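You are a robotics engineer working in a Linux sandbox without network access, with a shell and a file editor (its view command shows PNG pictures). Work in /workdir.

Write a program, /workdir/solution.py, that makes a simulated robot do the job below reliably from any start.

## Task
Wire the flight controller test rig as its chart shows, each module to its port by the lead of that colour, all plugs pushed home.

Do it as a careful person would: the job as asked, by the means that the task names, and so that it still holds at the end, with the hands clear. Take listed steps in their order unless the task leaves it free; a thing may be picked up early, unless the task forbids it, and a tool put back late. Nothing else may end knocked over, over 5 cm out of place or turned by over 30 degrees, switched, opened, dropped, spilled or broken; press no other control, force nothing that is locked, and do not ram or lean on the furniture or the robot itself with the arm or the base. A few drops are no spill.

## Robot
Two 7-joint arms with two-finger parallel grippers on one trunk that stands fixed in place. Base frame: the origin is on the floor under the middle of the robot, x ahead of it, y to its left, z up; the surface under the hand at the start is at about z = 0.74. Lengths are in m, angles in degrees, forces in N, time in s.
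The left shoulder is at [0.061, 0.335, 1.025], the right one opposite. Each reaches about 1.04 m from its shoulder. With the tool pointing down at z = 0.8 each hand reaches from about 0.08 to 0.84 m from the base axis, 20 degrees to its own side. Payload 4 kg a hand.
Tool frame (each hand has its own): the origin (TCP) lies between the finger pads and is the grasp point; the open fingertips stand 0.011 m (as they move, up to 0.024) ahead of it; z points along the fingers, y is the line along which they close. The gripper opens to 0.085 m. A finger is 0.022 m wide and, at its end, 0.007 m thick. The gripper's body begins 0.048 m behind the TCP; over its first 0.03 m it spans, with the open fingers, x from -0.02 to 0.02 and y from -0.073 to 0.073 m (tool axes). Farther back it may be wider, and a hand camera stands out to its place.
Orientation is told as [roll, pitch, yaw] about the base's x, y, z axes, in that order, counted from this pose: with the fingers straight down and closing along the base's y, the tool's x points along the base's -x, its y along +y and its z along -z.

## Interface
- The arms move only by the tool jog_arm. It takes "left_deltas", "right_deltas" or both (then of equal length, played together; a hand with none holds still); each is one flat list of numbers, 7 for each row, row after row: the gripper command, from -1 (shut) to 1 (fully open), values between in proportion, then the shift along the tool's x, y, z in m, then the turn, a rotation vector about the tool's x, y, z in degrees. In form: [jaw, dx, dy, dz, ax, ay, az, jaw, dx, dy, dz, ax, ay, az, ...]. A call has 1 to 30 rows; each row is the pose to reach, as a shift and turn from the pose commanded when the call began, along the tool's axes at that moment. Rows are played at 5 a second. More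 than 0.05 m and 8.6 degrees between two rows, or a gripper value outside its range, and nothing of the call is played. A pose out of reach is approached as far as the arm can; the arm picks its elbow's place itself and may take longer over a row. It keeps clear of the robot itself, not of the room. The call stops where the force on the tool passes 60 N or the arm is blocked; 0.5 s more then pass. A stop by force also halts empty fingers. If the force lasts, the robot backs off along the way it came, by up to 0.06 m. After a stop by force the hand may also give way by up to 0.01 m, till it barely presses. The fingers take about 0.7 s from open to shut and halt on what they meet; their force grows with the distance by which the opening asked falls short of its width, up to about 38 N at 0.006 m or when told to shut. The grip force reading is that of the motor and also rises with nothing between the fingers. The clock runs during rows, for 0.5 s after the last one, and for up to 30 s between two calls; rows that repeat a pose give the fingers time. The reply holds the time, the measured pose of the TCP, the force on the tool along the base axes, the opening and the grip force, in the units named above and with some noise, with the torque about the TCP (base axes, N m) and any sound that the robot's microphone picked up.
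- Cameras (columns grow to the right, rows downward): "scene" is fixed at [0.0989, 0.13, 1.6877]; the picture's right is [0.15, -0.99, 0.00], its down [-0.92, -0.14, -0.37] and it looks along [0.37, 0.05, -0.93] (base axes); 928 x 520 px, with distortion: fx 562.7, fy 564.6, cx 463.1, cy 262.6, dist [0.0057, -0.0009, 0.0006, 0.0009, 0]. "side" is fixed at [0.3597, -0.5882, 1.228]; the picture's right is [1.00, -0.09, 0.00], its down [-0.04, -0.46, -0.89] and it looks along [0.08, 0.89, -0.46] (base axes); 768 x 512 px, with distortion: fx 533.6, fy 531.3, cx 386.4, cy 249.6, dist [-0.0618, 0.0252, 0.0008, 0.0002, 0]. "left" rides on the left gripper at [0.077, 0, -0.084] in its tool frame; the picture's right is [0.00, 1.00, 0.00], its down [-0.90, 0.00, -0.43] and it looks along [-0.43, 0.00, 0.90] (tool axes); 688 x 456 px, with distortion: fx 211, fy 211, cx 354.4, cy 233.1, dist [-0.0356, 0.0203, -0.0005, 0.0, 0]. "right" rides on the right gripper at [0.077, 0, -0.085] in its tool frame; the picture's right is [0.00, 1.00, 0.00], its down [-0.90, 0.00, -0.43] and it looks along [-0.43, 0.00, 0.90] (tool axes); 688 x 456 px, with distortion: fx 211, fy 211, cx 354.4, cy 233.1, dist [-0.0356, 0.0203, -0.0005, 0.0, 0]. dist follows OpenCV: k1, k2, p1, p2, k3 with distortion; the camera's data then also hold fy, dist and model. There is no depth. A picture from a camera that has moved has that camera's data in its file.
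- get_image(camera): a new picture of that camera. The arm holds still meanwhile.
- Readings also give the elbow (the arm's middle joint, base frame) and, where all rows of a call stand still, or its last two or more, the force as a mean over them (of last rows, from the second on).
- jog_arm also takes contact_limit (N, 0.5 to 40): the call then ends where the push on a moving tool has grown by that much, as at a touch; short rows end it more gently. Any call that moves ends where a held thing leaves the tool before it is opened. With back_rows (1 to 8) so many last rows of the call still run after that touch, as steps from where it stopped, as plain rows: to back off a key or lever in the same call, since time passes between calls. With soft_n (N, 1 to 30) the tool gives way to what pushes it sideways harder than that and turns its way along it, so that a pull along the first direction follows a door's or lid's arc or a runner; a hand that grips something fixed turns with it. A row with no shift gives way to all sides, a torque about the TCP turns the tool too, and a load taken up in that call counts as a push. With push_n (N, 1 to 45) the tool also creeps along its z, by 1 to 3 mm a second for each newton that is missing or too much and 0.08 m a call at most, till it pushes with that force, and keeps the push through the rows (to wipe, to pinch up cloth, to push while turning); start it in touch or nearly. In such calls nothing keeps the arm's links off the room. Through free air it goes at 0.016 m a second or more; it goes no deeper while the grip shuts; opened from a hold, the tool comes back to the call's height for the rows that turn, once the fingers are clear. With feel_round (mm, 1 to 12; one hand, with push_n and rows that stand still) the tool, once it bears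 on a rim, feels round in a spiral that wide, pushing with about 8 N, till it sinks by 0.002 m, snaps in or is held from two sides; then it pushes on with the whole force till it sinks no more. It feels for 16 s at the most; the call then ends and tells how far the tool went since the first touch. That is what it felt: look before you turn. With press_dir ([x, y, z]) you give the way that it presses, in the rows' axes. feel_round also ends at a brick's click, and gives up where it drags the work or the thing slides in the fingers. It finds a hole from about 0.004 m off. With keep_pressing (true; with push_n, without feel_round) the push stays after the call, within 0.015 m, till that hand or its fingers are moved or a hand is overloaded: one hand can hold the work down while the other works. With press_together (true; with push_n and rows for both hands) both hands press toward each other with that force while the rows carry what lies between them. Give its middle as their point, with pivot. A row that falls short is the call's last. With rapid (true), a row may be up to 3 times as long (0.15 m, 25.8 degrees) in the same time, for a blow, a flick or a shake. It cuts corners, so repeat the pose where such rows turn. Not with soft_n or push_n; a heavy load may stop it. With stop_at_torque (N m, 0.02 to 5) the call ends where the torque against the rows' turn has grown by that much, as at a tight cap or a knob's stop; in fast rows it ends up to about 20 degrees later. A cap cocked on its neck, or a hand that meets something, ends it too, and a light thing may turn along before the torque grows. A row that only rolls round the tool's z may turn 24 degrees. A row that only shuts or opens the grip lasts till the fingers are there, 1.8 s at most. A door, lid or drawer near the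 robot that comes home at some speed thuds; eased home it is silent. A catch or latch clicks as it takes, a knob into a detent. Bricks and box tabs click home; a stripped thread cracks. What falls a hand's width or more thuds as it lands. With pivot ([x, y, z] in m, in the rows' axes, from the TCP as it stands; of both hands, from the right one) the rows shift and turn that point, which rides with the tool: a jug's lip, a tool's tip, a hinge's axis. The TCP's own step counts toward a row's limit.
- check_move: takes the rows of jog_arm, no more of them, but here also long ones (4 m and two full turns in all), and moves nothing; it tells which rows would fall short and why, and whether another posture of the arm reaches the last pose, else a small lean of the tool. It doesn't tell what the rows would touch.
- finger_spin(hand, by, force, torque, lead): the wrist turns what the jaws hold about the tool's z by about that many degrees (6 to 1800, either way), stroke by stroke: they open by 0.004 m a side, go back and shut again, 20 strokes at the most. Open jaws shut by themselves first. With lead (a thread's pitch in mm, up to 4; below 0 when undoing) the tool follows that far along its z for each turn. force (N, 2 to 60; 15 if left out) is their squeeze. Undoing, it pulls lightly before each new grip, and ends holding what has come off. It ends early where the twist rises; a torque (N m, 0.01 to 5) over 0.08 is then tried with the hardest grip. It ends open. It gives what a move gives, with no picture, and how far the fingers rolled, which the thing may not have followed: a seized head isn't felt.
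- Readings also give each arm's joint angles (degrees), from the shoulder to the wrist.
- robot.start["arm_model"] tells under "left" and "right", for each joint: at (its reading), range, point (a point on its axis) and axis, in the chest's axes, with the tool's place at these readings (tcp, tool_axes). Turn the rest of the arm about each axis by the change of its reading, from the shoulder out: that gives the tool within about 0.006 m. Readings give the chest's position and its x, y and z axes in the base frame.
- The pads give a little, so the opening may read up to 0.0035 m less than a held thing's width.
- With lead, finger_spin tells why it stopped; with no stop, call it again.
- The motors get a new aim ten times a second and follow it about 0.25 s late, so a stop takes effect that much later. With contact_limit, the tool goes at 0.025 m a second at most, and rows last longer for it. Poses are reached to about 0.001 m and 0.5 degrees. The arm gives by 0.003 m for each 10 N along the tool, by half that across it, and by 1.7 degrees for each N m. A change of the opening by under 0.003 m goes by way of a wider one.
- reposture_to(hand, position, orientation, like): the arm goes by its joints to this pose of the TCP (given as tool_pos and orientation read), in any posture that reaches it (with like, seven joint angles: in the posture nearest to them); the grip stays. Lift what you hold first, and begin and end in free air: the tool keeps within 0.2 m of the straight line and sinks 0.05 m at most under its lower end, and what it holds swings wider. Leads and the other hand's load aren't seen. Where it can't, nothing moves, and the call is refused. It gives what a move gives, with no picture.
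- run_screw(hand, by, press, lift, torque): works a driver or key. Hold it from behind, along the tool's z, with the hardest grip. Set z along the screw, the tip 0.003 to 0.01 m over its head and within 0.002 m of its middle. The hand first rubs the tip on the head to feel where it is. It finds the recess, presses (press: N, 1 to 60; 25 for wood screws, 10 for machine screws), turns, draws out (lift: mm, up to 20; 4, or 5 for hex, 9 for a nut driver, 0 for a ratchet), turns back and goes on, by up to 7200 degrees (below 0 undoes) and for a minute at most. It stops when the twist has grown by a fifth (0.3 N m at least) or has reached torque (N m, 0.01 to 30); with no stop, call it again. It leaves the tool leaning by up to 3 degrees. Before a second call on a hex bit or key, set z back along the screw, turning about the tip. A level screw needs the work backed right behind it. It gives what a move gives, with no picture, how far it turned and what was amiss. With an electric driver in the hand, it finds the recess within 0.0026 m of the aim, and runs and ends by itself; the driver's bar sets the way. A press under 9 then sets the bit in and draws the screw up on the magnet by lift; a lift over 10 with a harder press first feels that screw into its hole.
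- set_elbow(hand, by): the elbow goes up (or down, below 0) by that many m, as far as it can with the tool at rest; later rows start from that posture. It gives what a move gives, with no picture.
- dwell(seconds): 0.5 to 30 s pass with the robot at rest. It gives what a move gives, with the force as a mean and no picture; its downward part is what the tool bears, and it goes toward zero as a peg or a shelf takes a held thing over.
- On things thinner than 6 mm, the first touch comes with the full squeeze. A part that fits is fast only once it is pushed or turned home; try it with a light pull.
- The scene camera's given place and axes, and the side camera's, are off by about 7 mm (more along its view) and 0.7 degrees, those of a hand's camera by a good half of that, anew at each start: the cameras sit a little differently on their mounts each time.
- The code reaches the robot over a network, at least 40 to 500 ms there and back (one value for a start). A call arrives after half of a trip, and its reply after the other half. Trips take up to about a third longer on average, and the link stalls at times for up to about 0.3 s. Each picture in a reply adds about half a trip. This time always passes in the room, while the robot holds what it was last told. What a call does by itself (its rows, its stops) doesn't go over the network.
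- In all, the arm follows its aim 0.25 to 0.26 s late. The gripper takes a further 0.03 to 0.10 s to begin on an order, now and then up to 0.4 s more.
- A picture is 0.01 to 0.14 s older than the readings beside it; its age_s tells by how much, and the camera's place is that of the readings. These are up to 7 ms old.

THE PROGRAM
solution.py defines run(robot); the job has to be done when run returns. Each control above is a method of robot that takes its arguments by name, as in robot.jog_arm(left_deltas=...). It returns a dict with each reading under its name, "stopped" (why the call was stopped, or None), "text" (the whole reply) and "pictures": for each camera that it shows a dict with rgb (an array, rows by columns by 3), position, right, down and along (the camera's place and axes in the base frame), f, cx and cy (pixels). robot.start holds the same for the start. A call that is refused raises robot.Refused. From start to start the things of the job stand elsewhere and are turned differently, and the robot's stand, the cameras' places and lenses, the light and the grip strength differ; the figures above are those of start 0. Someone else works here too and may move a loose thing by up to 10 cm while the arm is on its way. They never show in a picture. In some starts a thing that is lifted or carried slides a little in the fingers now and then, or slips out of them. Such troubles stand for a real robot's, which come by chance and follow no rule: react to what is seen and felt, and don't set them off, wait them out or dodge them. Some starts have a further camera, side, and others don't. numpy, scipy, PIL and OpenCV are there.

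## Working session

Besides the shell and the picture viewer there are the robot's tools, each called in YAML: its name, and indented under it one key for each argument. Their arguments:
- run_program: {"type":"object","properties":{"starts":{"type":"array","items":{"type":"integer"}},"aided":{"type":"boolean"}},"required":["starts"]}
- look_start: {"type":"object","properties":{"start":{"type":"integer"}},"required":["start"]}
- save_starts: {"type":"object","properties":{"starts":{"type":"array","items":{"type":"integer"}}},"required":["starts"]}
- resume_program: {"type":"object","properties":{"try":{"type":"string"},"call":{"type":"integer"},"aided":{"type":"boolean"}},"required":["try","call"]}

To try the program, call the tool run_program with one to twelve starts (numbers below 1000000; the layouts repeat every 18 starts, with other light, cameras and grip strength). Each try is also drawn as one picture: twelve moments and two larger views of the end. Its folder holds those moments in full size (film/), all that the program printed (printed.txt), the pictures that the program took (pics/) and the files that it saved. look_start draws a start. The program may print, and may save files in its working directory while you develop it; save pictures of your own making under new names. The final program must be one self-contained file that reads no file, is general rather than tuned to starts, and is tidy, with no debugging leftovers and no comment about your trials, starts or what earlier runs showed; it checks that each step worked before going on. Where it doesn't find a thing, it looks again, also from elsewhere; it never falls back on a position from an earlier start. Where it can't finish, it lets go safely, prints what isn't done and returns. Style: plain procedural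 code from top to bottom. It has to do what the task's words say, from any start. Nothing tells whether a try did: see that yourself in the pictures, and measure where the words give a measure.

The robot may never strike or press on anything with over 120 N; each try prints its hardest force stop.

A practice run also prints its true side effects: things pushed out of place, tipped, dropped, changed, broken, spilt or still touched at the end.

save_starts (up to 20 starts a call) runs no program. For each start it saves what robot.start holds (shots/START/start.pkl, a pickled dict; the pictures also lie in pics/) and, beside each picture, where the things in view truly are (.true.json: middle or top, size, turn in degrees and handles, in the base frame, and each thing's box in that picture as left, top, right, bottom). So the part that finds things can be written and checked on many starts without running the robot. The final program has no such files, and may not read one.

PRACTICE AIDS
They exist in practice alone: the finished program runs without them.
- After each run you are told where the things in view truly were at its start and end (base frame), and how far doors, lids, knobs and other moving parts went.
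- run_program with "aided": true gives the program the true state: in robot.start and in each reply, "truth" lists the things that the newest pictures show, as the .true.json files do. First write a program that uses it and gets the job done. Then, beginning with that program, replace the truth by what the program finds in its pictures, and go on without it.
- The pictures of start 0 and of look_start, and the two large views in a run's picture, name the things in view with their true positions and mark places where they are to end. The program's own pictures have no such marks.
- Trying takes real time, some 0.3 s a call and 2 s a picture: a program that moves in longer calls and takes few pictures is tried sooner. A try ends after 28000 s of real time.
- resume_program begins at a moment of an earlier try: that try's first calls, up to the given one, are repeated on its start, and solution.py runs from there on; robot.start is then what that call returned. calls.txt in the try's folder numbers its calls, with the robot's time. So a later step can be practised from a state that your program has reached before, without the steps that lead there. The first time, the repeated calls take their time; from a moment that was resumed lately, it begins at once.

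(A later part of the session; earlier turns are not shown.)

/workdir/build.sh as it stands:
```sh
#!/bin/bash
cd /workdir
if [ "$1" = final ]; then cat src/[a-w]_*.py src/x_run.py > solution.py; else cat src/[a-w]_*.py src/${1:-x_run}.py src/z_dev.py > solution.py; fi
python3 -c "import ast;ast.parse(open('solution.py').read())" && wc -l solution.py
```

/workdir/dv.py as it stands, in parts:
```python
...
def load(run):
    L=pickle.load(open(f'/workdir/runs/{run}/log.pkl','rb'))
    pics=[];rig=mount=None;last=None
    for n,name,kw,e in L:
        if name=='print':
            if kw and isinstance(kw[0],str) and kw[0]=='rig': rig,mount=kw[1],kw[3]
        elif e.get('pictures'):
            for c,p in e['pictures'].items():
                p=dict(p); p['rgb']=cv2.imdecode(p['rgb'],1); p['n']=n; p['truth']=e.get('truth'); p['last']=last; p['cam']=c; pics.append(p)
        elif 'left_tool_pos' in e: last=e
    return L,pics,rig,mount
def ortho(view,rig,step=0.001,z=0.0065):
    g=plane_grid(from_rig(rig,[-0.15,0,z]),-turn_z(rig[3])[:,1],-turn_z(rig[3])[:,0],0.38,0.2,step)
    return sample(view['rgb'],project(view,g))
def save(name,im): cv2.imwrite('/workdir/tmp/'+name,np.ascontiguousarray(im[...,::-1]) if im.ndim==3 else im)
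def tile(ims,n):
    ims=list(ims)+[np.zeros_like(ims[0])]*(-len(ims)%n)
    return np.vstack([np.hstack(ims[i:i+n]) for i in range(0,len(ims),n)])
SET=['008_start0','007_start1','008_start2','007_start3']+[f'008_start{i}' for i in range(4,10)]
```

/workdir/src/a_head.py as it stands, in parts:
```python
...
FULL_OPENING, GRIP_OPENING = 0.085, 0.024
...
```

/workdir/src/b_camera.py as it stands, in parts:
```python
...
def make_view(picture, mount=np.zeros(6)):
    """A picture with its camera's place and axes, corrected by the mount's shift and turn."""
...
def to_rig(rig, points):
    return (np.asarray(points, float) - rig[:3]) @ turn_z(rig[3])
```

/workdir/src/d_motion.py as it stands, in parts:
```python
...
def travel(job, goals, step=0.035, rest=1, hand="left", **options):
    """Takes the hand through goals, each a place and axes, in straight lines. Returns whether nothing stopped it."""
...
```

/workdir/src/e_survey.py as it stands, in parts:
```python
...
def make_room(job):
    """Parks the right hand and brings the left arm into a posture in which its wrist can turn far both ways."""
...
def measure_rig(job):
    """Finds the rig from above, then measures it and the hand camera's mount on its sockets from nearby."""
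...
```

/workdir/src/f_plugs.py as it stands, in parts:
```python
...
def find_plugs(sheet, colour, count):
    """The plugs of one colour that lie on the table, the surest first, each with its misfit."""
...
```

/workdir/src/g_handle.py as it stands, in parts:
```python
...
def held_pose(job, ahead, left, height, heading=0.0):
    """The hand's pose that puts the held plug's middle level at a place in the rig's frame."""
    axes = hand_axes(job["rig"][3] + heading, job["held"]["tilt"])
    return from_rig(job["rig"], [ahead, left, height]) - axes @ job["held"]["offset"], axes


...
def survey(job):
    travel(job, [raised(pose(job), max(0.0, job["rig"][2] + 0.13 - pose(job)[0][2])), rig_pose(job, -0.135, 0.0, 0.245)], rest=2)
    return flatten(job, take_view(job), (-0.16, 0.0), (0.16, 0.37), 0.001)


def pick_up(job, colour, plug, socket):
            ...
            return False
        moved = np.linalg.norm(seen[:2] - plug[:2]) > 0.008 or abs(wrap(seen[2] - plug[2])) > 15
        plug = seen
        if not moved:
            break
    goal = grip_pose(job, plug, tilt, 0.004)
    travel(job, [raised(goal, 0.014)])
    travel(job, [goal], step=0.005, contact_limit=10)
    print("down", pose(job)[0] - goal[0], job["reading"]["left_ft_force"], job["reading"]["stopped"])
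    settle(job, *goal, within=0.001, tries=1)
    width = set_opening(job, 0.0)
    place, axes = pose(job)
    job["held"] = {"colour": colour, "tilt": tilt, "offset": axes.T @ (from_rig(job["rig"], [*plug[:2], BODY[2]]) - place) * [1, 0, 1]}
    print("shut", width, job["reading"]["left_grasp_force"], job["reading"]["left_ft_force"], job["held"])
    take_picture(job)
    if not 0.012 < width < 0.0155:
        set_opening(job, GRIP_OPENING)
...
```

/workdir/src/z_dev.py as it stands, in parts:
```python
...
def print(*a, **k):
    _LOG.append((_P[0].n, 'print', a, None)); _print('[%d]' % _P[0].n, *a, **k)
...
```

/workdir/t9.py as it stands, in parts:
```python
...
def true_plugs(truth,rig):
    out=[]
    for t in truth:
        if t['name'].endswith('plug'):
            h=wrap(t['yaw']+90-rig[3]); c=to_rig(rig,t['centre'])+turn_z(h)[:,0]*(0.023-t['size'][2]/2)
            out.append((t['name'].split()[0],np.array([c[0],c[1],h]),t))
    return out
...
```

View /workdir/start0/pics/000_scene.png

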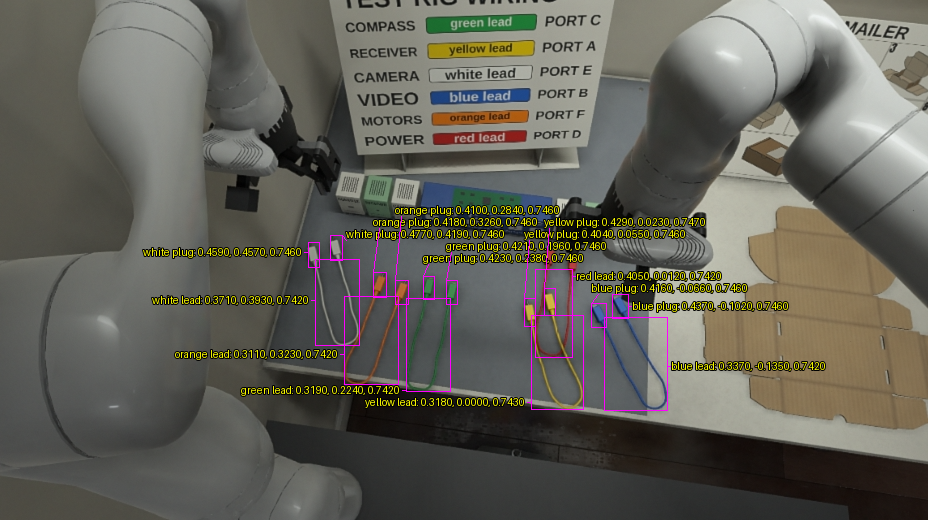

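```bash
cd /workdir; ls runs; cat > t10.py <<'E'
from dv import *
ims=[]
for r in SET:
    L,pics,rig,mount=load(r)
    p=[p for p in pics if p['cam']=='left' and p['position'][2]>1.03 and p['n']>20][0]
    ims.append(ortho(make_view(p,mount),rig,0.00145)[15:250,15:-15])
save('m.png',tile(ims,3))
E
python3 t10.py
```

```text
002_start0
003_start0
004_start0
005_start0
006_start0
007_start1
007_start2
007_start3
008_start0
008_start2
008_start4
008_start5
008_start6
008_start7
008_start8
008_start9
009_start0
009_start1
009_start2
009_start3
010_start0
010_start2
010_start5Traceback (most recent call last):
  File "/workdir/t10.py", line 5, in <module>
    p=[p for p in pics if p['cam']=='left' and p['position'][2]>1.03 and p['n']>20][0]
      ~~~~~~~~~~~~~~~~~~~~~~~~~~~~~~~~~~~~~~~~~~~~~~~~~~~~~~~~~~~~~~~~~~~~~~~~~~~~~^^^
IndexError: list index out of range
```

```bash
cd /workdir; cat t9.py; cat > t10.py <<'E'
from dv import *
ims=[]
for r in SET:
    L,pics,rig,mount=load(r)
    ps=[p for p in pics if p['cam']=='left']
    print(r,[(p['n'],round(p['position'][2],2)) for p in ps])
    p=max([p for p in ps if p['n']>10],key=lambda p:p['position'][2])
    ims.append(ortho(make_view(p,mount),rig,0.00145)[15:250,15:-15])
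save('m.png',tile(ims,3))
E
python3 t10.py
```

```text
from dv import *
from collections import defaultdict
def true_plugs(truth,rig):
    out=[]
    for t in truth:
        if t['name'].endswith('plug'):
            h=wrap(t['yaw']+90-rig[3]); c=to_rig(rig,t['centre'])+turn_z(h)[:,0]*(0.023-t['size'][2]/2)
            out.append((t['name'].split()[0],np.array([c[0],c[1],h]),t))
    return out
def err(p,q):
    a,c=in_plug_frame(q,p[:2]); return np.array([a*1000,c*1000,wrap(p[2]-q[2])])
if __name__=='__main__':
  E=defaultdict(list); ims=[]
  for r in SET:
    L,pics,rig,mount=load(r); job={'rig':rig}
    T=true_plugs(pics[7]['truth'],rig); t0=time.time()
    sh=flatten(job,make_view(pics[7],mount),(-0.16,0),(0.16,0.37),0.001)
    ims.append((sh['masks']['white'][::-1,::-1]*255).astype(np.uint8))
    line=[]
    for c in CHART:
        F=find_plugs(sh,c,2); line.append((c,[round(float(m),2) for p,m in F]))
        for cc,q,t in T:
            if cc==c:
                p,m=min(F,key=lambda f:np.linalg.norm(f[0][:2]-q[:2])); E[c,'ov'].append(np.r_[err(p,q),m])
    print(r,round(time.time()-t0,2),line)
    for (c,q,t),pic in zip(sorted(T,key=lambda a:-a[2]['centre'][1])[1::2],pics[8:]):
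        t0=time.time()
        q0=q+[0.003,-0.002,6]
        sh=flatten(job,make_view(pic,mount),q0[:2],(0.06,0.06),0.0005)
        p,m=fit_plug(sh,c,q0[:2],[q0[2]]); E[c,'near'].append(np.r_[err(p,q),m,time.time()-t0])
  for k in sorted(E):
    a=np.array(E[k]); print(k,'mean',a.mean(0).round(2),'sd',a.std(0).round(2),'max',abs(a).max(0).round(2))
  save('m.png',tile(ims,2))
008_start0 [(7, np.float64(1.1)), (9, np.float64(0.88)), (11, np.float64(0.89)), (13, np.float64(0.87)), (15, np.float64(0.86)), (17, np.float64(0.87)), (19, np.float64(0.89)), (21, np.float64(1.07)), (23, np.float64(0.88)), (25, np.float64(0.89)), (27, np.float64(0.88)), (29, np.float64(0.88)), (31, np.float64(0.89))]
007_start1 [(4, np.float64(1.1)), (6, np.float64(0.88)), (8, np.float64(0.89)), (10, np.float64(0.87)), (12, np.float64(0.86)), (14, np.float64(0.88)), (16, np.float64(0.89)), (18, np.float64(1.06)), (20, np.float64(0.89)), (22, np.float64(0.9)), (24, np.float64(0.88)), (26, np.float64(0.89)), (28, np.float64(0.88))]
008_start2 [(7, np.float64(1.1)), (9, np.float64(0.88)), (11, np.float64(0.89)), (13, np.float64(0.87)), (15, np.float64(0.85)), (17, np.float64(0.87)), (19, np.float64(0.89)), (21, np.float64(1.07)), (23, np.float64(0.88)), (25, np.float64(0.88)), (27, np.float64(0.89)), (29, np.float64(0.88)), (31, np.float64(0.88))]
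007_start3 [(4, np.float64(1.1)), (6, np.float64(0.88)), (8, np.float64(0.89)), (10, np.float64(0.87)), (12, np.float64(0.85)), (14, np.float64(0.87)), (16, np.float64(0.89)), (18, np.float64(1.06)), (20, np.float64(0.9)), (22, np.float64(0.88)), (24, np.float64(0.89)), (26, np.float64(0.88)), (28, np.float64(0.9))]
008_start4 [(7, np.float64(1.1)), (9, np.float64(0.88)), (11, np.float64(0.89)), (13, np.float64(0.87)), (15, np.float64(0.86)), (17, np.float64(0.87)), (19, np.float64(0.89)), (21, np.float64(1.07)), (23, np.float64(0.88)), (25, np.float64(0.89)), (27, np.float64(0.88)), (29, np.float64(0.89)), (31, np.float64(0.88))]
008_start5 [(7, np.float64(1.1)), (9, np.float64(0.89)), (11, np.float64(0.88)), (13, np.float64(0.87)), (15, np.float64(0.85)), (17, np.float64(0.87)), (19, np.float64(0.88)), (21, np.float64(1.06)), (23, np.float64(0.88)), (25, np.float64(0.89)), (27, np.float64(0.89)), (29, np.float64(0.88)), (31, np.float64(0.88))]
008_start6 [(7, np.float64(1.1)), (9, np.float64(0.88)), (11, np.float64(0.89)), (13, np.float64(0.87)), (15, np.float64(0.86)), (17, np.float64(0.88)), (19, np.float64(0.89)), (21, np.float64(1.07)), (23, np.float64(0.89)), (25, np.float64(0.89)), (27, np.float64(0.88)), (29, np.float64(0.89)), (31, np.float64(0.89))]
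008_start7 [(7, np.float64(1.1)), (9, np.float64(0.88)), (11, np.float64(0.89)), (13, np.float64(0.87)), (15, np.float64(0.85)), (17, np.float64(0.87)), (19, np.float64(0.89)), (21, np.float64(1.07)), (23, np.float64(0.88)), (25, np.float64(0.88)), (27, np.float64(0.88)), (29, np.float64(0.89)), (31, np.float64(0.88))]
008_start8 [(7, np.float64(1.1)), (9, np.float64(0.88)), (11, np.float64(0.89)), (13, np.float64(0.87)), (15, np.float64(0.85)), (17, np.float64(0.87)), (19, np.float64(0.89)), (21, np.float64(1.06)), (23, np.float64(0.89)), (25, np.float64(0.88)), (27, np.float64(0.88)), (29, np.float64(0.88)), (31, np.float64(0.89))]
008_start9 [(7, np.float64(1.11)), (9, np.float64(0.88)), (11, np.float64(0.89)), (13, np.float64(0.87)), (15, np.float64(0.86)), (17, np.float64(0.87)), (19, np.float64(0.89)), (21, np.float64(1.06)), (23, np.float64(0.89)), (25, np.float64(0.88)), (27, np.float64(0.89)), (29, np.float64(0.89)), (31, np.float64(0.89))]
```

```bash
cd /workdir; cat > t10.py <<'E'
from dv import *
ims=[]
for r in SET:
    L,pics,rig,mount=load(r)
    ims.append(ortho(make_view(pics[7],mount),rig,0.00145)[15:250,15:-15])
save('m.png',tile(ims,3))
E
python3 t10.py; ls shots; cat shots/0/pics/*scene.true.json | head -c 2500
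```

```text
0
1
10
11
12
13
14
15
16
17
2
3
4
5
6
7
8
9
{"time_s": 0.0, "things": [{"name": "green lead", "centre": [0.319, 0.224, 0.742], "corners": [[0.251, 0.21, 0.742], [0.401, 0.197, 0.746], [0.404, 0.239, 0.746], [0.251, 0.243, 0.742]], "top_z": 0.746, "box": [406, 298, 450, 391]}, {"name": "green plug", "centre": [0.423, 0.238, 0.746], "size": [0.014, 0.013, 0.044], "yaw": -94.0, "tilt": 90, "foot_top_z": [0.74, 0.753], "box": [423, 276, 434, 299]}, {"name": "green plug", "centre": [0.421, 0.196, 0.746], "size": [0.014, 0.013, 0.044], "yaw": -94.0, "tilt": 90, "foot_top_z": [0.74, 0.753], "box": [446, 280, 457, 304]}, {"name": "yellow lead", "centre": [0.318, 0.0, 0.743], "corners": [[0.252, -0.014, 0.742], [0.265, -0.043, 0.742], [0.406, 0.015, 0.747], [0.381, 0.049, 0.746]], "top_z": 0.747, "box": [531, 315, 583, 409]}, {"name": "yellow plug", "centre": [0.404, 0.055, 0.746], "size": [0.014, 0.013, 0.051], "yaw": -73.0, "tilt": 90, "foot_top_z": [0.74, 0.753], "box": [524, 298, 535, 326]}, {"name": "yellow plug", "centre": [0.429, 0.023, 0.747], "size": [0.014, 0.013, 0.051], "yaw": -72.0, "tilt": 90, "foot_top_z": [0.74, 0.753], "box": [544, 288, 555, 315]}, {"name": "white lead", "centre": [0.371, 0.393, 0.742], "corners": [[0.302, 0.376, 0.742], [0.318, 0.347, 0.742], [0.456, 0.409, 0.746], [0.438, 0.447, 0.746]], "top_z": 0.746, "box": [315, 259, 359, 345]}, {"name": "white plug", "centre": [0.459, 0.457, 0.746], "size": [0.014, 0.013, 0.051], "yaw": -65.0, "tilt": 90, "foot_top_z": [0.74, 0.753], "box": [308, 242, 319, 267]}, {"name": "white plug", "centre": [0.477, 0.419, 0.746], "size": [0.014, 0.013, 0.051], "yaw": -65.0, "tilt": 90, "foot_top_z": [0.74, 0.753], "box": [330, 235, 342, 260]}, {"name": "blue lead", "centre": [0.337, -0.135, 0.742], "corners":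 [[0.269, -0.157, 0.742], [0.284, -0.183, 0.742], [0.42, -0.112, 0.746], [0.399, -0.075, 0.746]], "top_z": 0.746, "box": [604, 317, 667, 410]}, {"name": "blue plug", "centre": [0.416, -0.066, 0.746], "size": [0.014, 0.013, 0.044], "yaw": -60.0, "tilt": 90, "foot_top_z": [0.74, 0.753], "box": [591, 303, 606, 327]}, {"name": "blue plug", "centre": [0.437, -0.102, 0.746], "size": [0.014, 0.013, 0.044], "yaw": -60.0, "tilt": 90, "foot_top_z": [0.74, 0.753], "box": [612, 294, 628, 318]}, {"name": "orange lead", "centre": [0.311, 0.323, 0.742], "corners": [[0.244, 0.319, 0.742], [0.389, 0.288, 0.746], [0.397, 0.329, 0.746], [0.249, 0.351, 0.742]], "top_z": 0.746, "box": [344, 296, 398, 384]}, {"name": "orange plug", "centre": [0.418, 0.326, 0.746],
```

View /workdir/tmp/m.png

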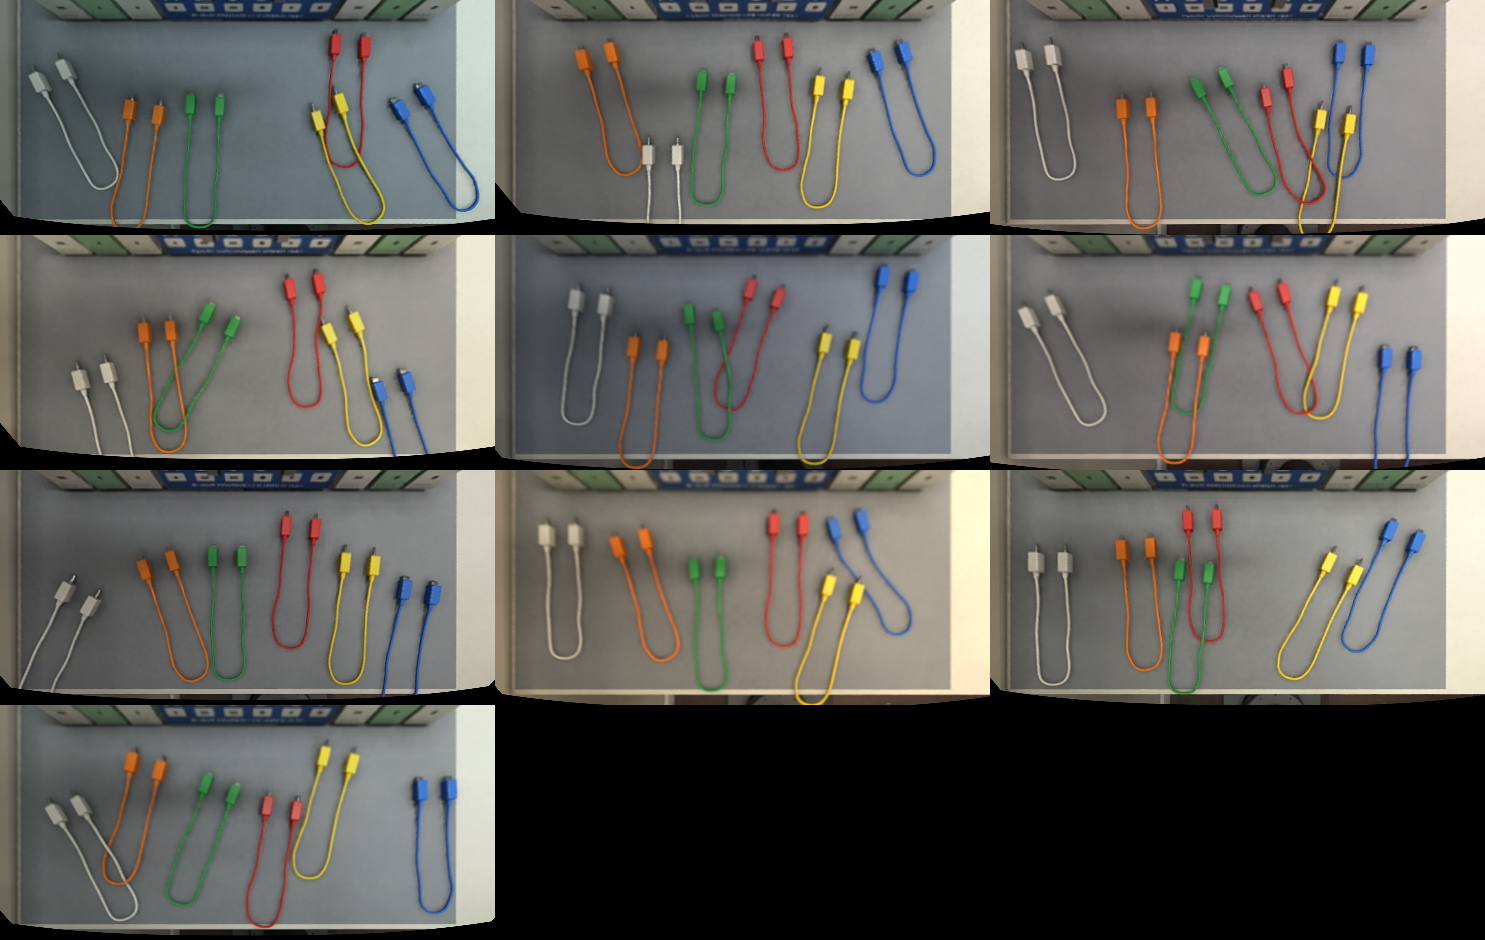

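```bash
cd /workdir; for s in 0 1 2 3 4 5 6 7 8 9; do echo -n "$s: "; ls shots/$s/pics | grep -c side; done; cat > src/x_hang.py <<'E'


def shots(job, *cams):
    for cam in cams:
        if cam in job["robot"].start["pictures"]:
            job["robot"].get_image(camera=cam)


def run(robot):
    job = {"robot": robot, "reading": robot.start, "opening": {"left": FULL_OPENING, "right": FULL_OPENING},
           "heard": [], "mount": np.zeros(6), "rig": None, "held": None}
    make_room(job)
    measure_rig(job)
    job["opening"]["left"] = GRIP_OPENING
    colour = "blue"
    plugs = sorted((plug for plug, _ in find_plugs(survey(job), colour, 2)), key=lambda plug: -plug[1])
    plug = plugs[0]
    pick_up(job, colour, plug, "C")
    for h in (0.1, 0.2, 0.3, 0.4):
        travel(job, [held_pose(job, -0.16, plug[1], h, 0)], step=0.025, rest=2)
        shots(job, "left", "side")
    shots(job, "left", "side", "scene")
    for k, (P, E) in enumerate((((-0.2, -0.33), (-0.06, -0.2)), ((-0.24, -0.28), (-0.06, -0.28)), ((-0.1, -0.38), (-0.06, -0.22)))):
        travel(job, [held_pose(job, *P, 0.4), held_pose(job, *P, 0.31)], step=0.025, rest=3)
        shots(job, "left", "side")
        P, E = np.array(P), np.array(E)
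        travel(job, [held_pose(job, *(P + (E - P) * 0.5), 0.22), held_pose(job, *E, 0.1), held_pose(job, *E, 0.04)], step=0.02, rest=2)
        shots(job, "side", "scene")
        travel(job, [held_pose(job, *E, 0.1), held_pose(job, *(P + (E - P) * 0.5), 0.25), held_pose(job, *P, 0.4)], step=0.025, rest=2)
E
./build.sh x_hang
```

```text
0: 3
1: 3
2: 3
3: 3
4: 3
5: 3
6: 3
7: 3
8: 3
9: 3
602 solution.py
```

run_program:
  starts: [0,6]
  aided: true

```text
start 0: the program ran to its end; ended at 98 s after 63 calls; force stops 0; side effects: wr blue lead a is still touched; picture: runs/011_start0/film.png
truly, at the start (base frame, m): green lead middle [0.319, 0.224, 0.742]; green plug middle [0.423, 0.238, 0.746], turned -94.0 degrees; green plug middle [0.421, 0.196, 0.746], turned -94.0 degrees; yellow lead middle [0.318, 0.0, 0.743]; yellow plug middle [0.404, 0.055, 0.746], turned -73.0 degrees; yellow plug middle [0.429, 0.023, 0.747], turned -72.0 degrees; white lead middle [0.371, 0.393, 0.742]; white plug middle [0.459, 0.457, 0.746], turned -65.0 degrees; white plug middle [0.477, 0.419, 0.746], turned -65.0 degrees; blue lead middle [0.337, -0.135, 0.742]; blue plug middle [0.416, -0.066, 0.746], turned -60.0 degrees; blue plug middle [0.437, -0.102, 0.746], turned -60.0 degrees; orange lead middle [0.311, 0.323, 0.742]; orange plug middle [0.418, 0.326, 0.746], turned -100.0 degrees; orange plug middle [0.41, 0.284, 0.746], turned -100.0 degrees; red lead middle [0.405, 0.012, 0.742]
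truly, at the end (base frame, m): green lead middle [0.319, 0.224, 0.742]; green plug middle [0.423, 0.238, 0.746], turned -94.0 degrees; green plug middle [0.421, 0.196, 0.746], turned -94.0 degrees; yellow lead middle [0.317, 0.0, 0.743]; yellow plug middle [0.404, 0.055, 0.746], turned -73.0 degrees; yellow plug middle [0.428, 0.022, 0.747], turned -72.0 degrees; white lead middle [0.371, 0.393, 0.742]; white plug middle [0.459, 0.457, 0.746], turned -65.0 degrees; white plug middle [0.477, 0.419, 0.746], turned -65.0 degrees; blue lead middle [0.385, -0.157, 0.918]; blue plug middle [0.461, -0.177, 1.053], turned -90.0 degrees; blue plug middle [0.32, -0.173, 0.758], turned 63.0 degrees; orange lead middle [0.311, 0.323, 0.742]; orange plug middle [0.418, 0.326, 0.746], turned -100.0 degrees; orange plug middle [0.41, 0.284, 0.746], turned -100.0 degrees; red lead middle [0.405, 0.012, 0.742]
[9] rig [0.5431 0.158  0.742  0.4257] mount [ 0.     -0.0014  0.0013  0.0014 -0.0019 -0.0019] 10 0.05490244697335419
[19] rig [0.5476 0.1555 0.7404 0.0326] mount [-0.0014 -0.0007  0.006  -0.0048 -0.0065  0.0027] 41 0.1624995709338204
[23] hover blue [-0.1309 -0.22   30.5654] [-0.1318 -0.2209 29.6537] 0.02 tilt 0
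[25] down [ 0.0006 -0.0001 -0.    ] [0.0, -0.1, 0.1] None
[26] shut 0.0142 37.2 [0.0, 0.1, 0.6] {'colour': 'blue', 'tilt': 0, 'offset': array([-0.0032,  0.    ,  0.0218])}
real time 259

start 6: the program ran to its end; ended at 116 s after 63 calls; force stops 0; side effects: wr blue lead a is still touched; picture: runs/011_start6/film.png
truly, at the start (base frame, m): green lead middle [0.445, 0.185, 0.742]; green plug middle [0.548, 0.206, 0.746], turned -90.0 degrees; green plug middle [0.548, 0.164, 0.746], turned -90.0 degrees; yellow lead middle [0.436, 0.006, 0.742]; yellow plug middle [0.544, 0.016, 0.746], turned -96.0 degrees; yellow plug middle [0.54, -0.026, 0.746], turned -96.0 degrees; white lead middle [0.397, 0.449, 0.742]; white plug middle [0.502, 0.419, 0.746], turned -120.0 degrees; white plug middle [0.481, 0.382, 0.746], turned -120.0 degrees; blue lead middle [0.396, -0.074, 0.742]; blue plug middle [0.501, -0.071, 0.746], turned -100.0 degrees; blue plug middle [0.494, -0.112, 0.746], turned -100.0 degrees; orange lead middle [0.439, 0.253, 0.742]; orange plug middle [0.532, 0.304, 0.746], turned -72.0 degrees; orange plug middle [0.544, 0.264, 0.746], turned -72.0 degrees; red lead middle [0.489, 0.089, 0.742]
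truly, at the end (base frame, m): green lead middle [0.445, 0.185, 0.742]; green plug middle [0.548, 0.206, 0.746], turned -90.0 degrees; green plug middle [0.548, 0.164, 0.746], turned -90.0 degrees; yellow lead middle [0.436, 0.006, 0.742]; yellow plug middle [0.544, 0.016, 0.746], turned -96.0 degrees; yellow plug middle [0.54, -0.026, 0.746], turned -96.0 degrees; white lead middle [0.397, 0.449, 0.742]; white plug middle [0.502, 0.419, 0.746], turned -120.0 degrees; white plug middle [0.481, 0.382, 0.746], turned -120.0 degrees; blue lead middle [0.496, -0.104, 0.839]; blue plug middle [0.571, -0.131, 0.964], turned -90.0 degrees; blue plug middle [0.376, -0.121, 0.747], turned 15.0 degrees; orange lead middle [0.439, 0.253, 0.742]; orange plug middle [0.532, 0.304, 0.746], turned -72.0 degrees; orange plug middle [0.544, 0.264, 0.746], turned -72.0 degrees; red lead middle [0.489, 0.089, 0.742]
[9] rig [0.6404 0.1529 0.743  0.0357] mount [ 0.     -0.002   0.0019  0.0019  0.0024  0.0025] 10 0.05105684631901828
[19] rig [0.6473 0.1555 0.74   0.0256] mount [0.0025 0.0015 0.0088 0.0057 0.0022 0.0025] 41 0.1356589317798411
[23] hover blue [-0.1453 -0.2262 -9.7862] [-0.1462 -0.2259 -9.7648] 0.01 tilt 0
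[25] down [ 0.0001  0.0006 -0.0006] [0.1, -0.4, 0.0] None
[26] shut 0.0138 27.6 [0.7, -0.2, -0.8] {'colour': 'blue', 'tilt': 0, 'offset': array([-0.0035, -0.    ,  0.0213])}
real time 285
```

```bash
cd /workdir; cat > t11.py <<'E'
from dv import *
from t9 import true_plugs
ims=[]
for r in sys.argv[1:]:
    L,pics,rig,mount=load(r)
    for p in pics:
        if p['cam']=='side':
            im=np.ascontiguousarray(p['rgb'][100:512,200:640]); cv2.putText(im,str(p['n']),(5,400),0,0.7,(255,0,0),2); ims.append(cv2.resize(im,None,fx=0.7,fy=0.7,interpolation=cv2.INTER_AREA))
            print(p['n'],to_rig(rig,p['last']['left_tool_pos']).round(3),[(to_rig(rig,t['centre']).round(3).tolist(),round(q[2]),t['tilt']) for c,q,t in true_plugs(p['truth'],rig) if c=='blue'])
save('m.png',tile(ims,6))
E
python3 t11.py 011_start0 011_start6; grep -h -o "stopped.*" runs/011_start*/calls.txt | head; tail -5 runs/011_start0/calls.txt | cut -c1-300
```

```text
30 [-0.164 -0.219  0.122] [([-0.162, -0.219, 0.1], 0, 90), ([-0.112, -0.254, 0.006], 14, 90)]
33 [-0.163 -0.219  0.222] [([-0.161, -0.219, 0.2], 0, 90), ([-0.113, -0.261, 0.008], -97, 84)]
36 [-0.164 -0.22   0.323] [([-0.162, -0.22, 0.301], -1, 90), ([-0.119, -0.26, 0.017], -144, 47)]
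39 [-0.162 -0.219  0.42 ] [([-0.16, -0.219, 0.398], 0, 90), ([-0.276, -0.205, 0.068], -177, 9)]
41 [-0.162 -0.219  0.42 ] [([-0.16, -0.219, 0.398], 0, 90), ([-0.265, -0.208, 0.065], -176, 7)]
45 [-0.199 -0.324  0.419] [([-0.197, -0.323, 0.397], 0, 91), ([-0.252, -0.287, 0.059], -174, 8)]
47 [-0.065 -0.2    0.065] [([-0.063, -0.2, 0.043], 0, 90), ([-0.25, -0.295, 0.007], 70, 90)]
52 [-0.244 -0.279  0.334] [([-0.242, -0.279, 0.312], 0, 90), ([-0.307, -0.286, 0.02], -178, 31)]
54 [-0.062 -0.281  0.06 ] [([-0.059, -0.28, 0.038], 0, 90), ([-0.296, -0.29, 0.006], -133, 90)]
59 [-0.191 -0.315  0.421] [([-0.188, -0.315, 0.399], 0, 90), ([-0.268, -0.3, 0.06], -177, 3)]
61 [-0.065 -0.223  0.063] [([-0.062, -0.222, 0.042], 0, 90), ([-0.228, -0.301, 0.006], 43, 90)]
30 [-0.162 -0.226  0.122] [([-0.158, -0.225, 0.101], 0, 90), ([-0.153, -0.267, 0.006], -10, 90)]
33 [-0.164 -0.226  0.222] [([-0.16, -0.226, 0.2], 0, 90), ([-0.153, -0.28, 0.01], -103, 79)]
36 [-0.163 -0.226  0.32 ] [([-0.159, -0.225, 0.299], 0, 90), ([-0.147, -0.281, 0.018], -117, 44)]
39 [-0.163 -0.227  0.406] [([-0.159, -0.226, 0.385], 0, 90), ([-0.245, -0.216, 0.049], -175, 3)]
41 [-0.163 -0.227  0.406] [([-0.159, -0.226, 0.385], 0, 90), ([-0.234, -0.223, 0.047], -174, 1)]
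45 [-0.17  -0.239  0.408] [([-0.165, -0.239, 0.387], 0, 90), ([-0.226, -0.237, 0.047], -173, 3)]
47 [-0.063 -0.199  0.061] [([-0.059, -0.199, 0.04], 0, 90), ([-0.237, -0.238, 0.007], -173, 90)]
52 [-0.244 -0.281  0.332] [([-0.24, -0.281, 0.31], 0, 90), ([-0.307, -0.297, -0.028], -171, 3)]
54 [-0.063 -0.28   0.061] [([-0.059, -0.279, 0.04], 0, 90), ([-0.321, -0.288, -0.114], -112, 3)]
59 [-0.242 -0.28   0.422] [([-0.238, -0.28, 0.401], 0, 89), ([-0.293, -0.286, 0.061], -168, 4)]
61 [-0.094 -0.298  0.251] [([-0.09, -0.297, 0.23], 0, 90), ([-0.267, -0.281, 0.006], -172, 90)]
59 87.2 s get_image
60 92.9 s jog_arm
61 93.0 s get_image
62 93.2 s get_image
63 97.4 s jog_arm
```

View /workdir/tmp/m.png

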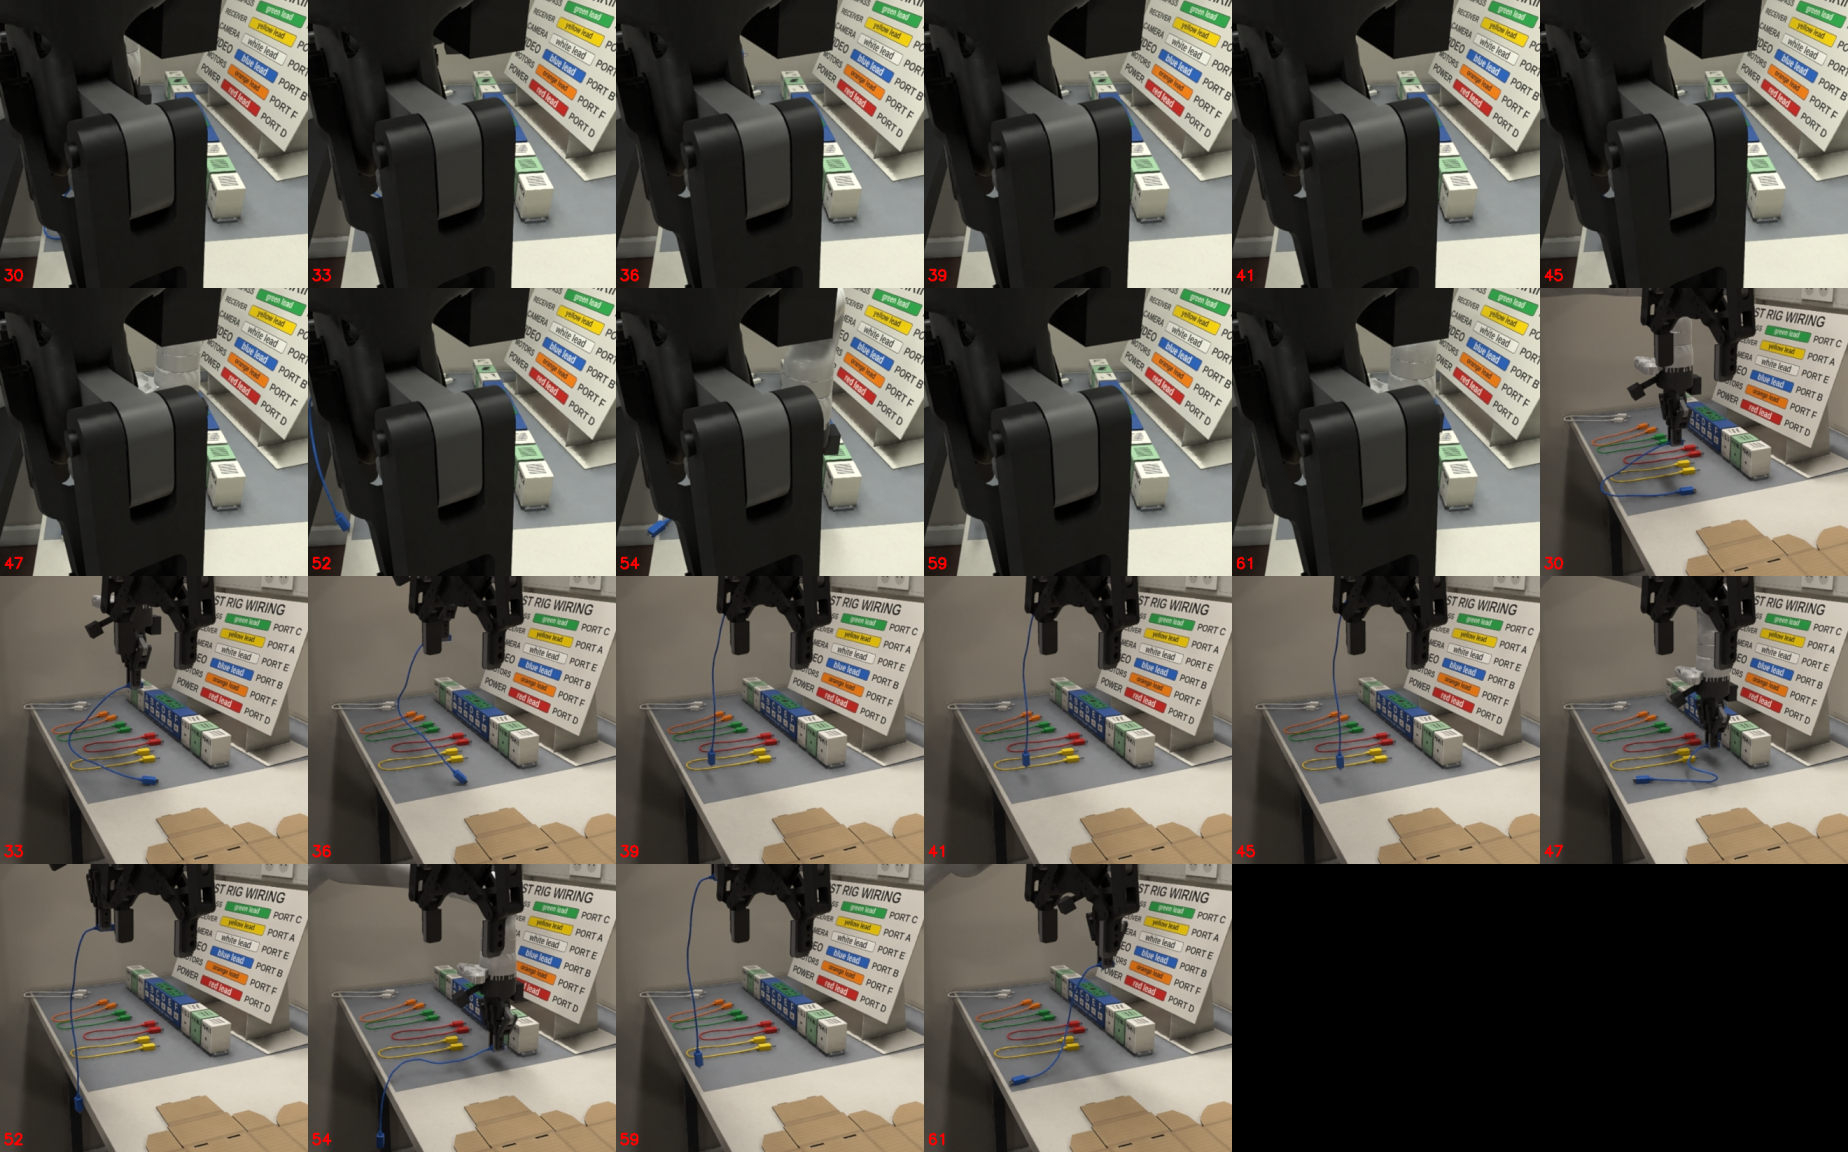

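```bash
cd /workdir; cat > t12.py <<'E'
from dv import *
ims=[]
for r in sys.argv[1:]:
    L,pics,rig,mount=load(r)
    for n,name,kw,e in L:
        if name!='print' and e.get('stopped'): print(r,n,e['stopped'][:300],e['left_ft_force'])
    for p in pics:
        if p['cam']=='left' and p['n']>28:
            im=np.ascontiguousarray(p['rgb'][150:456,220:490]); cv2.putText(im,str(p['n']),(5,300),0,0.7,(255,0,0),2); ims.append(im)
    for p in pics:
        if p['cam']=='scene' and p['n']>28:
            im=np.ascontiguousarray(p['rgb'][150:456,500:770]); cv2.putText(im,str(p['n']),(5,300),0,0.7,(255,0,0),2); ims.append(im)
save('m.png',tile(ims,6))
E
python3 t12.py 011_start0 011_start6
```

```text
(no output)
```

View /workdir/tmp/m.png

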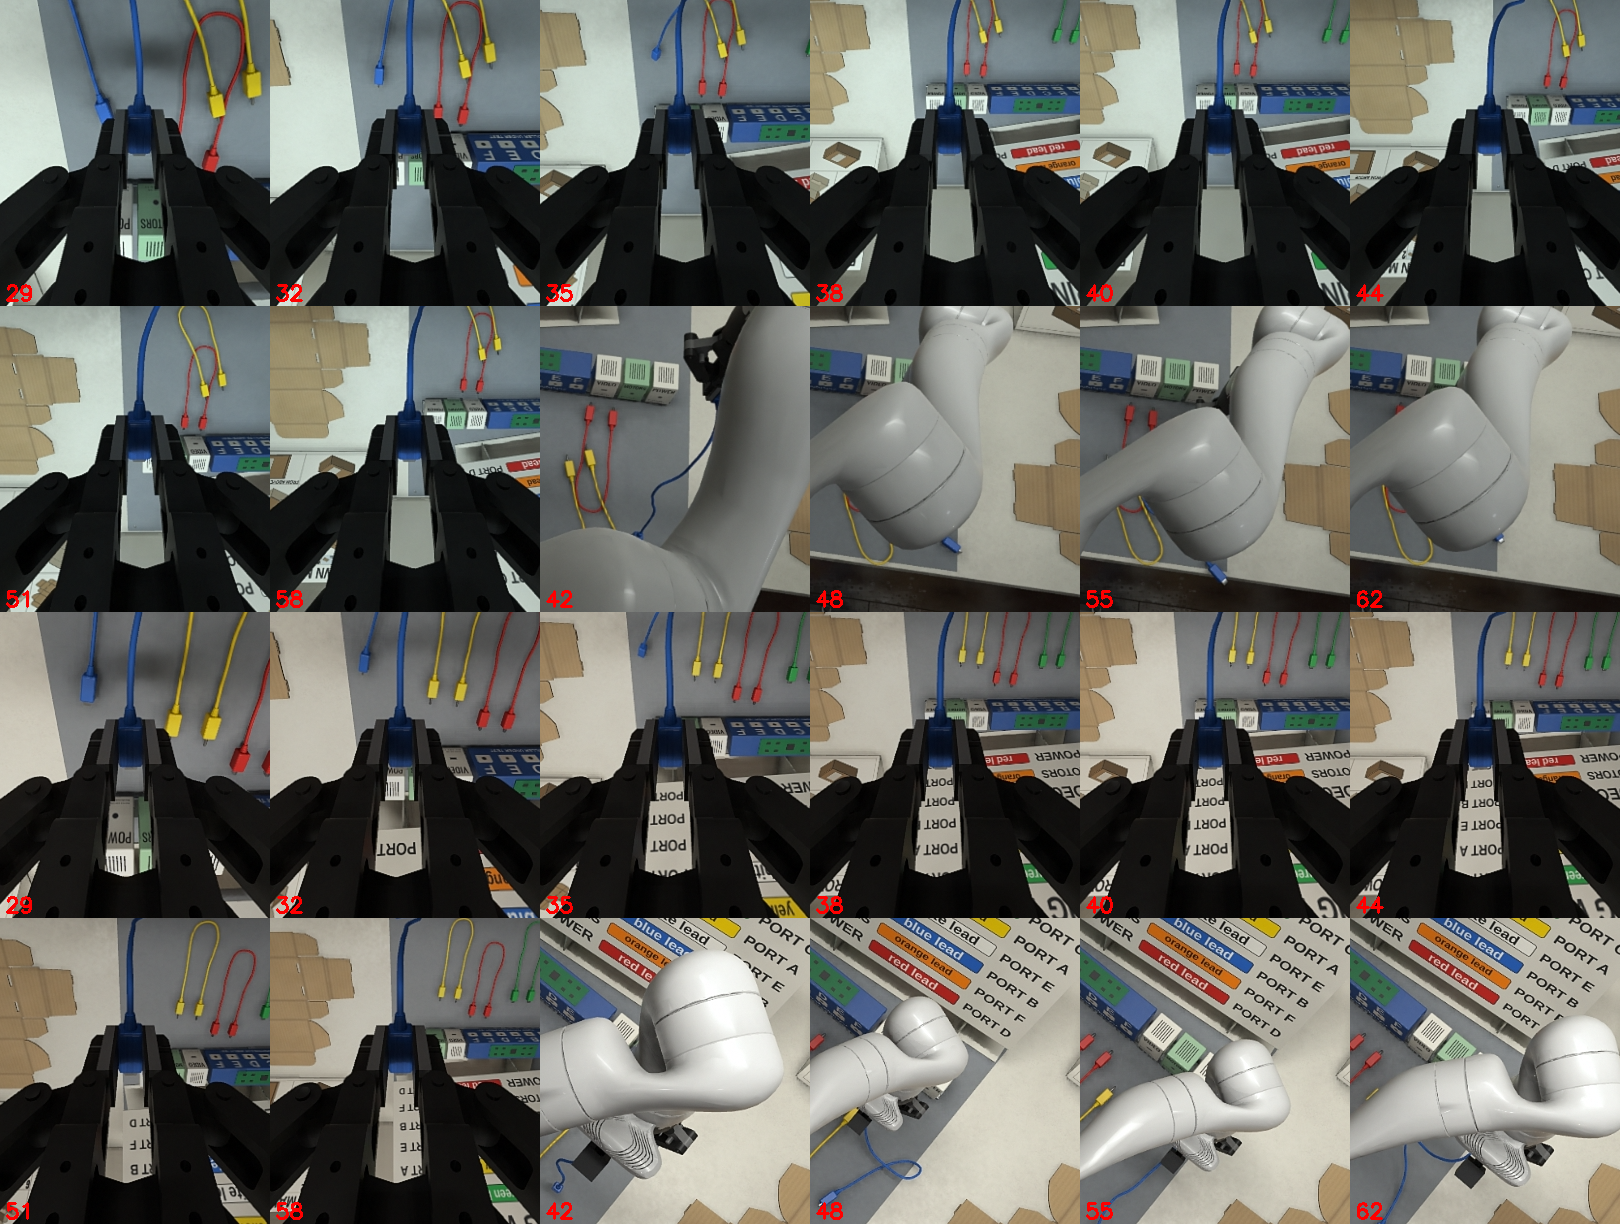

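```bash
cd /workdir; cat > t13.py <<'E'
from dv import *
L,pics,rig,mount=load(sys.argv[1])
for n,name,kw,e in L:
    if name!='print' and n in map(int,sys.argv[2:]): print(n,name,[k for k in e if k!='truth'],'\n',e['text'][:900])
E
python3 t13.py 011_start6 37 43 60; cat kin.py
```

```text
37 jog_arm ['stopped', 'text', 'clock', 'left_tool_pos', 'left_orientation', 'left_ft_force', 'left_moment', 'left_grip_width', 'left_grasp_force', 'left_joint angles', 'left_elbow', 'left hand out of reach, approached as far as the arm can', 'right_tool_pos', 'right_orientation', 'right_ft_force', 'right_moment', 'right_grip_width', 'right_grasp_force', 'right_joint angles', 'right_elbow', "left joints allow a turn about the tool's z of", 'chest position', 'chest axes', 'pictures'] 
 clock: 71.6
left_tool_pos: [0.4847, -0.0712, 1.1458]
left_orientation: [0.2, 0.0, -0.1]
left_ft_force: [-0.6, 0.4, -1.1]
left_moment: [-0.02, 0.0, -0.01]
left_grip_width: 0.0138
left_grasp_force: 27.5
left_joint angles: [49.9, 46.5, 38.4, 19.1, 149.6, -117.8, -36.5]
left_elbow: [0.263, 0.0998, 1.311]
left hand out of reach, approached as far as the arm can: row 5 (row 5: joint 6 at its end (1 is at the shoulder); short by 0.015 m and 0.0 degrees)
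right_tool_pos: [0.3503, -0.4702, 1.1005]
right_orientation: [0.2, -0.2, 19.9]
right_ft_force: [0.2, 0.1, 1.3]
right_moment: [-0.01, -0.01, 0.02]
right_grip_width: 0.0853
right_grasp_force: 0.0
right_joint angles: [16.9, 0.4, 44.1, 96.2, -0.5, 83.5, -132.9]
right_elbow: [0.07, -0.3358, 1.4463]
left joints allow a turn about the tool's z of: [210.0, -140.0]
chest position: [-0.0001, -0.0001, 1.0247]
chest axes: [[1.0, 0.0, 0.0], [0.0, 1.0, 0.0], 
43 jog_arm ['stopped', 'text', 'clock', 'left_tool_pos', 'left_orientation', 'left_ft_force', 'left_moment', 'left_grip_width', 'left_grasp_force', 'left_joint angles', 'left_elbow', 'left hand out of reach, approached as far as the arm can', 'right_tool_pos', 'right_orientation', 'right_ft_force', 'right_moment', 'right_grip_width', 'right_grasp_force', 'right_joint angles', 'right_elbow', "left joints allow a turn about the tool's z of", 'chest position', 'chest axes', 'pictures'] 
 clock: 76.3
left_tool_pos: [0.4779, -0.0837, 1.1482]
left_orientation: [-0.2, -0.2, -0.2]
left_ft_force: [0.3, -0.2, -0.2]
left_moment: [0.02, -0.01, -0.01]
left_grip_width: 0.0138
left_grasp_force: 28.7
left_joint angles: [46.0, 47.0, 10.1, 15.2, 171.6, -117.7, -42.8]
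left_elbow: [0.2798, 0.1131, 1.3103]
left hand out of reach, approached as far as the arm can: row 1 (row 1: joint 5, 6 at its end (1 is at the shoulder); short by 0.009 m and 0.0 degrees)
right_tool_pos: [0.3503, -0.4703, 1.1005]
right_orientation: [0.2, -0.2, 19.9]
right_ft_force: [-1.1, -0.7, -0.6]
right_moment: [0.0, -0.01, -0.01]
right_grip_width: 0.0853
right_grasp_force: 0.0
right_joint angles: [16.9, 0.4, 44.1, 96.2, -0.5, 83.5, -132.9]
right_elbow: [0.07, -0.3358, 1.4463]
left joints allow a turn about the tool's z of: [210.0, -130.0]
chest position: [-0.0001, -0.0001, 1.0247]
chest axes: [[1.0, 0.0, 0.0], [0.0, 1
60 jog_arm ['stopped', 'text', 'clock', 'left_tool_pos', 'left_orientation', 'left_ft_force', 'left_moment', 'left_grip_width', 'left_grasp_force', 'left_joint angles', 'left_elbow', 'left hand out of reach, approached as far as the arm can', 'right_tool_pos', 'right_orientation', 'right_ft_force', 'right_moment', 'right_grip_width', 'right_grasp_force', 'right_joint angles', 'right_elbow', "left joints allow a turn about the tool's z of", 'chest position', 'chest axes', 'pictures'] 
 clock: 110.8
left_tool_pos: [0.5539, -0.1424, 0.9911]
left_orientation: [-0.3, -0.2, 0.0]
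left_ft_force: [0.1, -0.5, 0.7]
left_moment: [-0.01, 0.0, 0.02]
left_grip_width: 0.0138
left_grasp_force: 27.7
left_joint angles: [44.3, 66.6, 30.7, 2.3, 149.7, -111.1, -43.1]
left_elbow: [0.3433, 0.0633, 1.1898]
left hand out of reach, approached as far as the arm can: row 13 (row 13: joint 4 at its end (1 is at the shoulder); short by 0.014 m and 0.0 degrees)
right_tool_pos: [0.3502, -0.4703, 1.1005]
right_orientation: [0.2, -0.2, 19.9]
right_ft_force: [0.7, -0.3, -0.2]
right_moment: [0.01, -0.02, -0.01]
right_grip_width: 0.0853
right_grasp_force: 0.0
right_joint angles: [16.9, 0.4, 44.0, 96.2, -0.5, 83.5, -132.9]
right_elbow: [0.07, -0.3358, 1.4463]
left joints allow a turn about the tool's z of: [210.0, -130.0]
chest position: [-0.0001, -0.0001, 1.0247]
chest axes: [[1.0, 0.0, 0.0], [0.0, 1.0, 0
import numpy as np,pickle
from scipy.spatial.transform import Rotation as Rot
from scipy.optimize import least_squares
DOWN=np.diag([-1.,1.,-1.])
def attitude(roll,pitch,yaw): return Rot.from_euler('xyz',[roll,pitch,yaw],degrees=True).as_matrix()@DOWN
def fk(m,q):
    R=np.eye(3); t=np.zeros(3); pts=[]
    for at,p,a,v in zip(m['at'],m['point'],m['axis'],q):
        p=np.array(p); a=np.array(a)/np.linalg.norm(a)
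        pts.append(R@p+t)
        Q=Rot.from_rotvec(a*np.radians(v-at)).as_matrix()
        t=t+R@(p-Q@p); R=R@Q
    c=np.array([0,0,1.0249])
    return R@m['tcp']+t+c,R@np.array(m['tool_axes']).T,np.array(pts)+c
def ik(m,p,R,q0,swivel):
    def res(q):
        P,Q,pts=fk(m,q)
        s,e,w=pts[1],pts[3],pts[5]
        u=(w-s)/np.linalg.norm(w-s); side=np.cross([0,0,1],u); side/=np.linalg.norm(side); up=np.cross(u,side)
        ang=np.degrees(np.arctan2((e-s)@side,(e-s)@up))
        return np.r_[(P-p)*1000,Rot.from_matrix(Q@R.T).as_rotvec(degrees=True)*5,(ang-swivel)*0.1]
    s=least_squares(res,q0)
    return (s.x+180)%360-180,np.linalg.norm(s.fun[:6])
if __name__=='__main__':
    d=pickle.load(open('shots/0/start.pkl','rb'))
    np.set_printoptions(precision=0,suppress=True,linewidth=200)
    for s in range(18):
        e=pickle.load(open(f'shots/{s}/start.pkl','rb')); print(s,e['left_joint angles'],e['right_joint angles'])
    m=d['arm_model']['left']
    for tilt in (0,-15):
      for sw in (-20,-45):
        print('tilt',tilt,'swivel',sw)
        for x in (0.25,0.45,0.62):
            for y in (0.5,0.35,0.15,-0.12):
                q,e=ik(m,[x,y,0.77],attitude(0,tilt,0),[0,30,0,90,180,-60,0],sw)
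                print(x,y,q,round(e,1),fk(m,q)[2][3]*1000)
```

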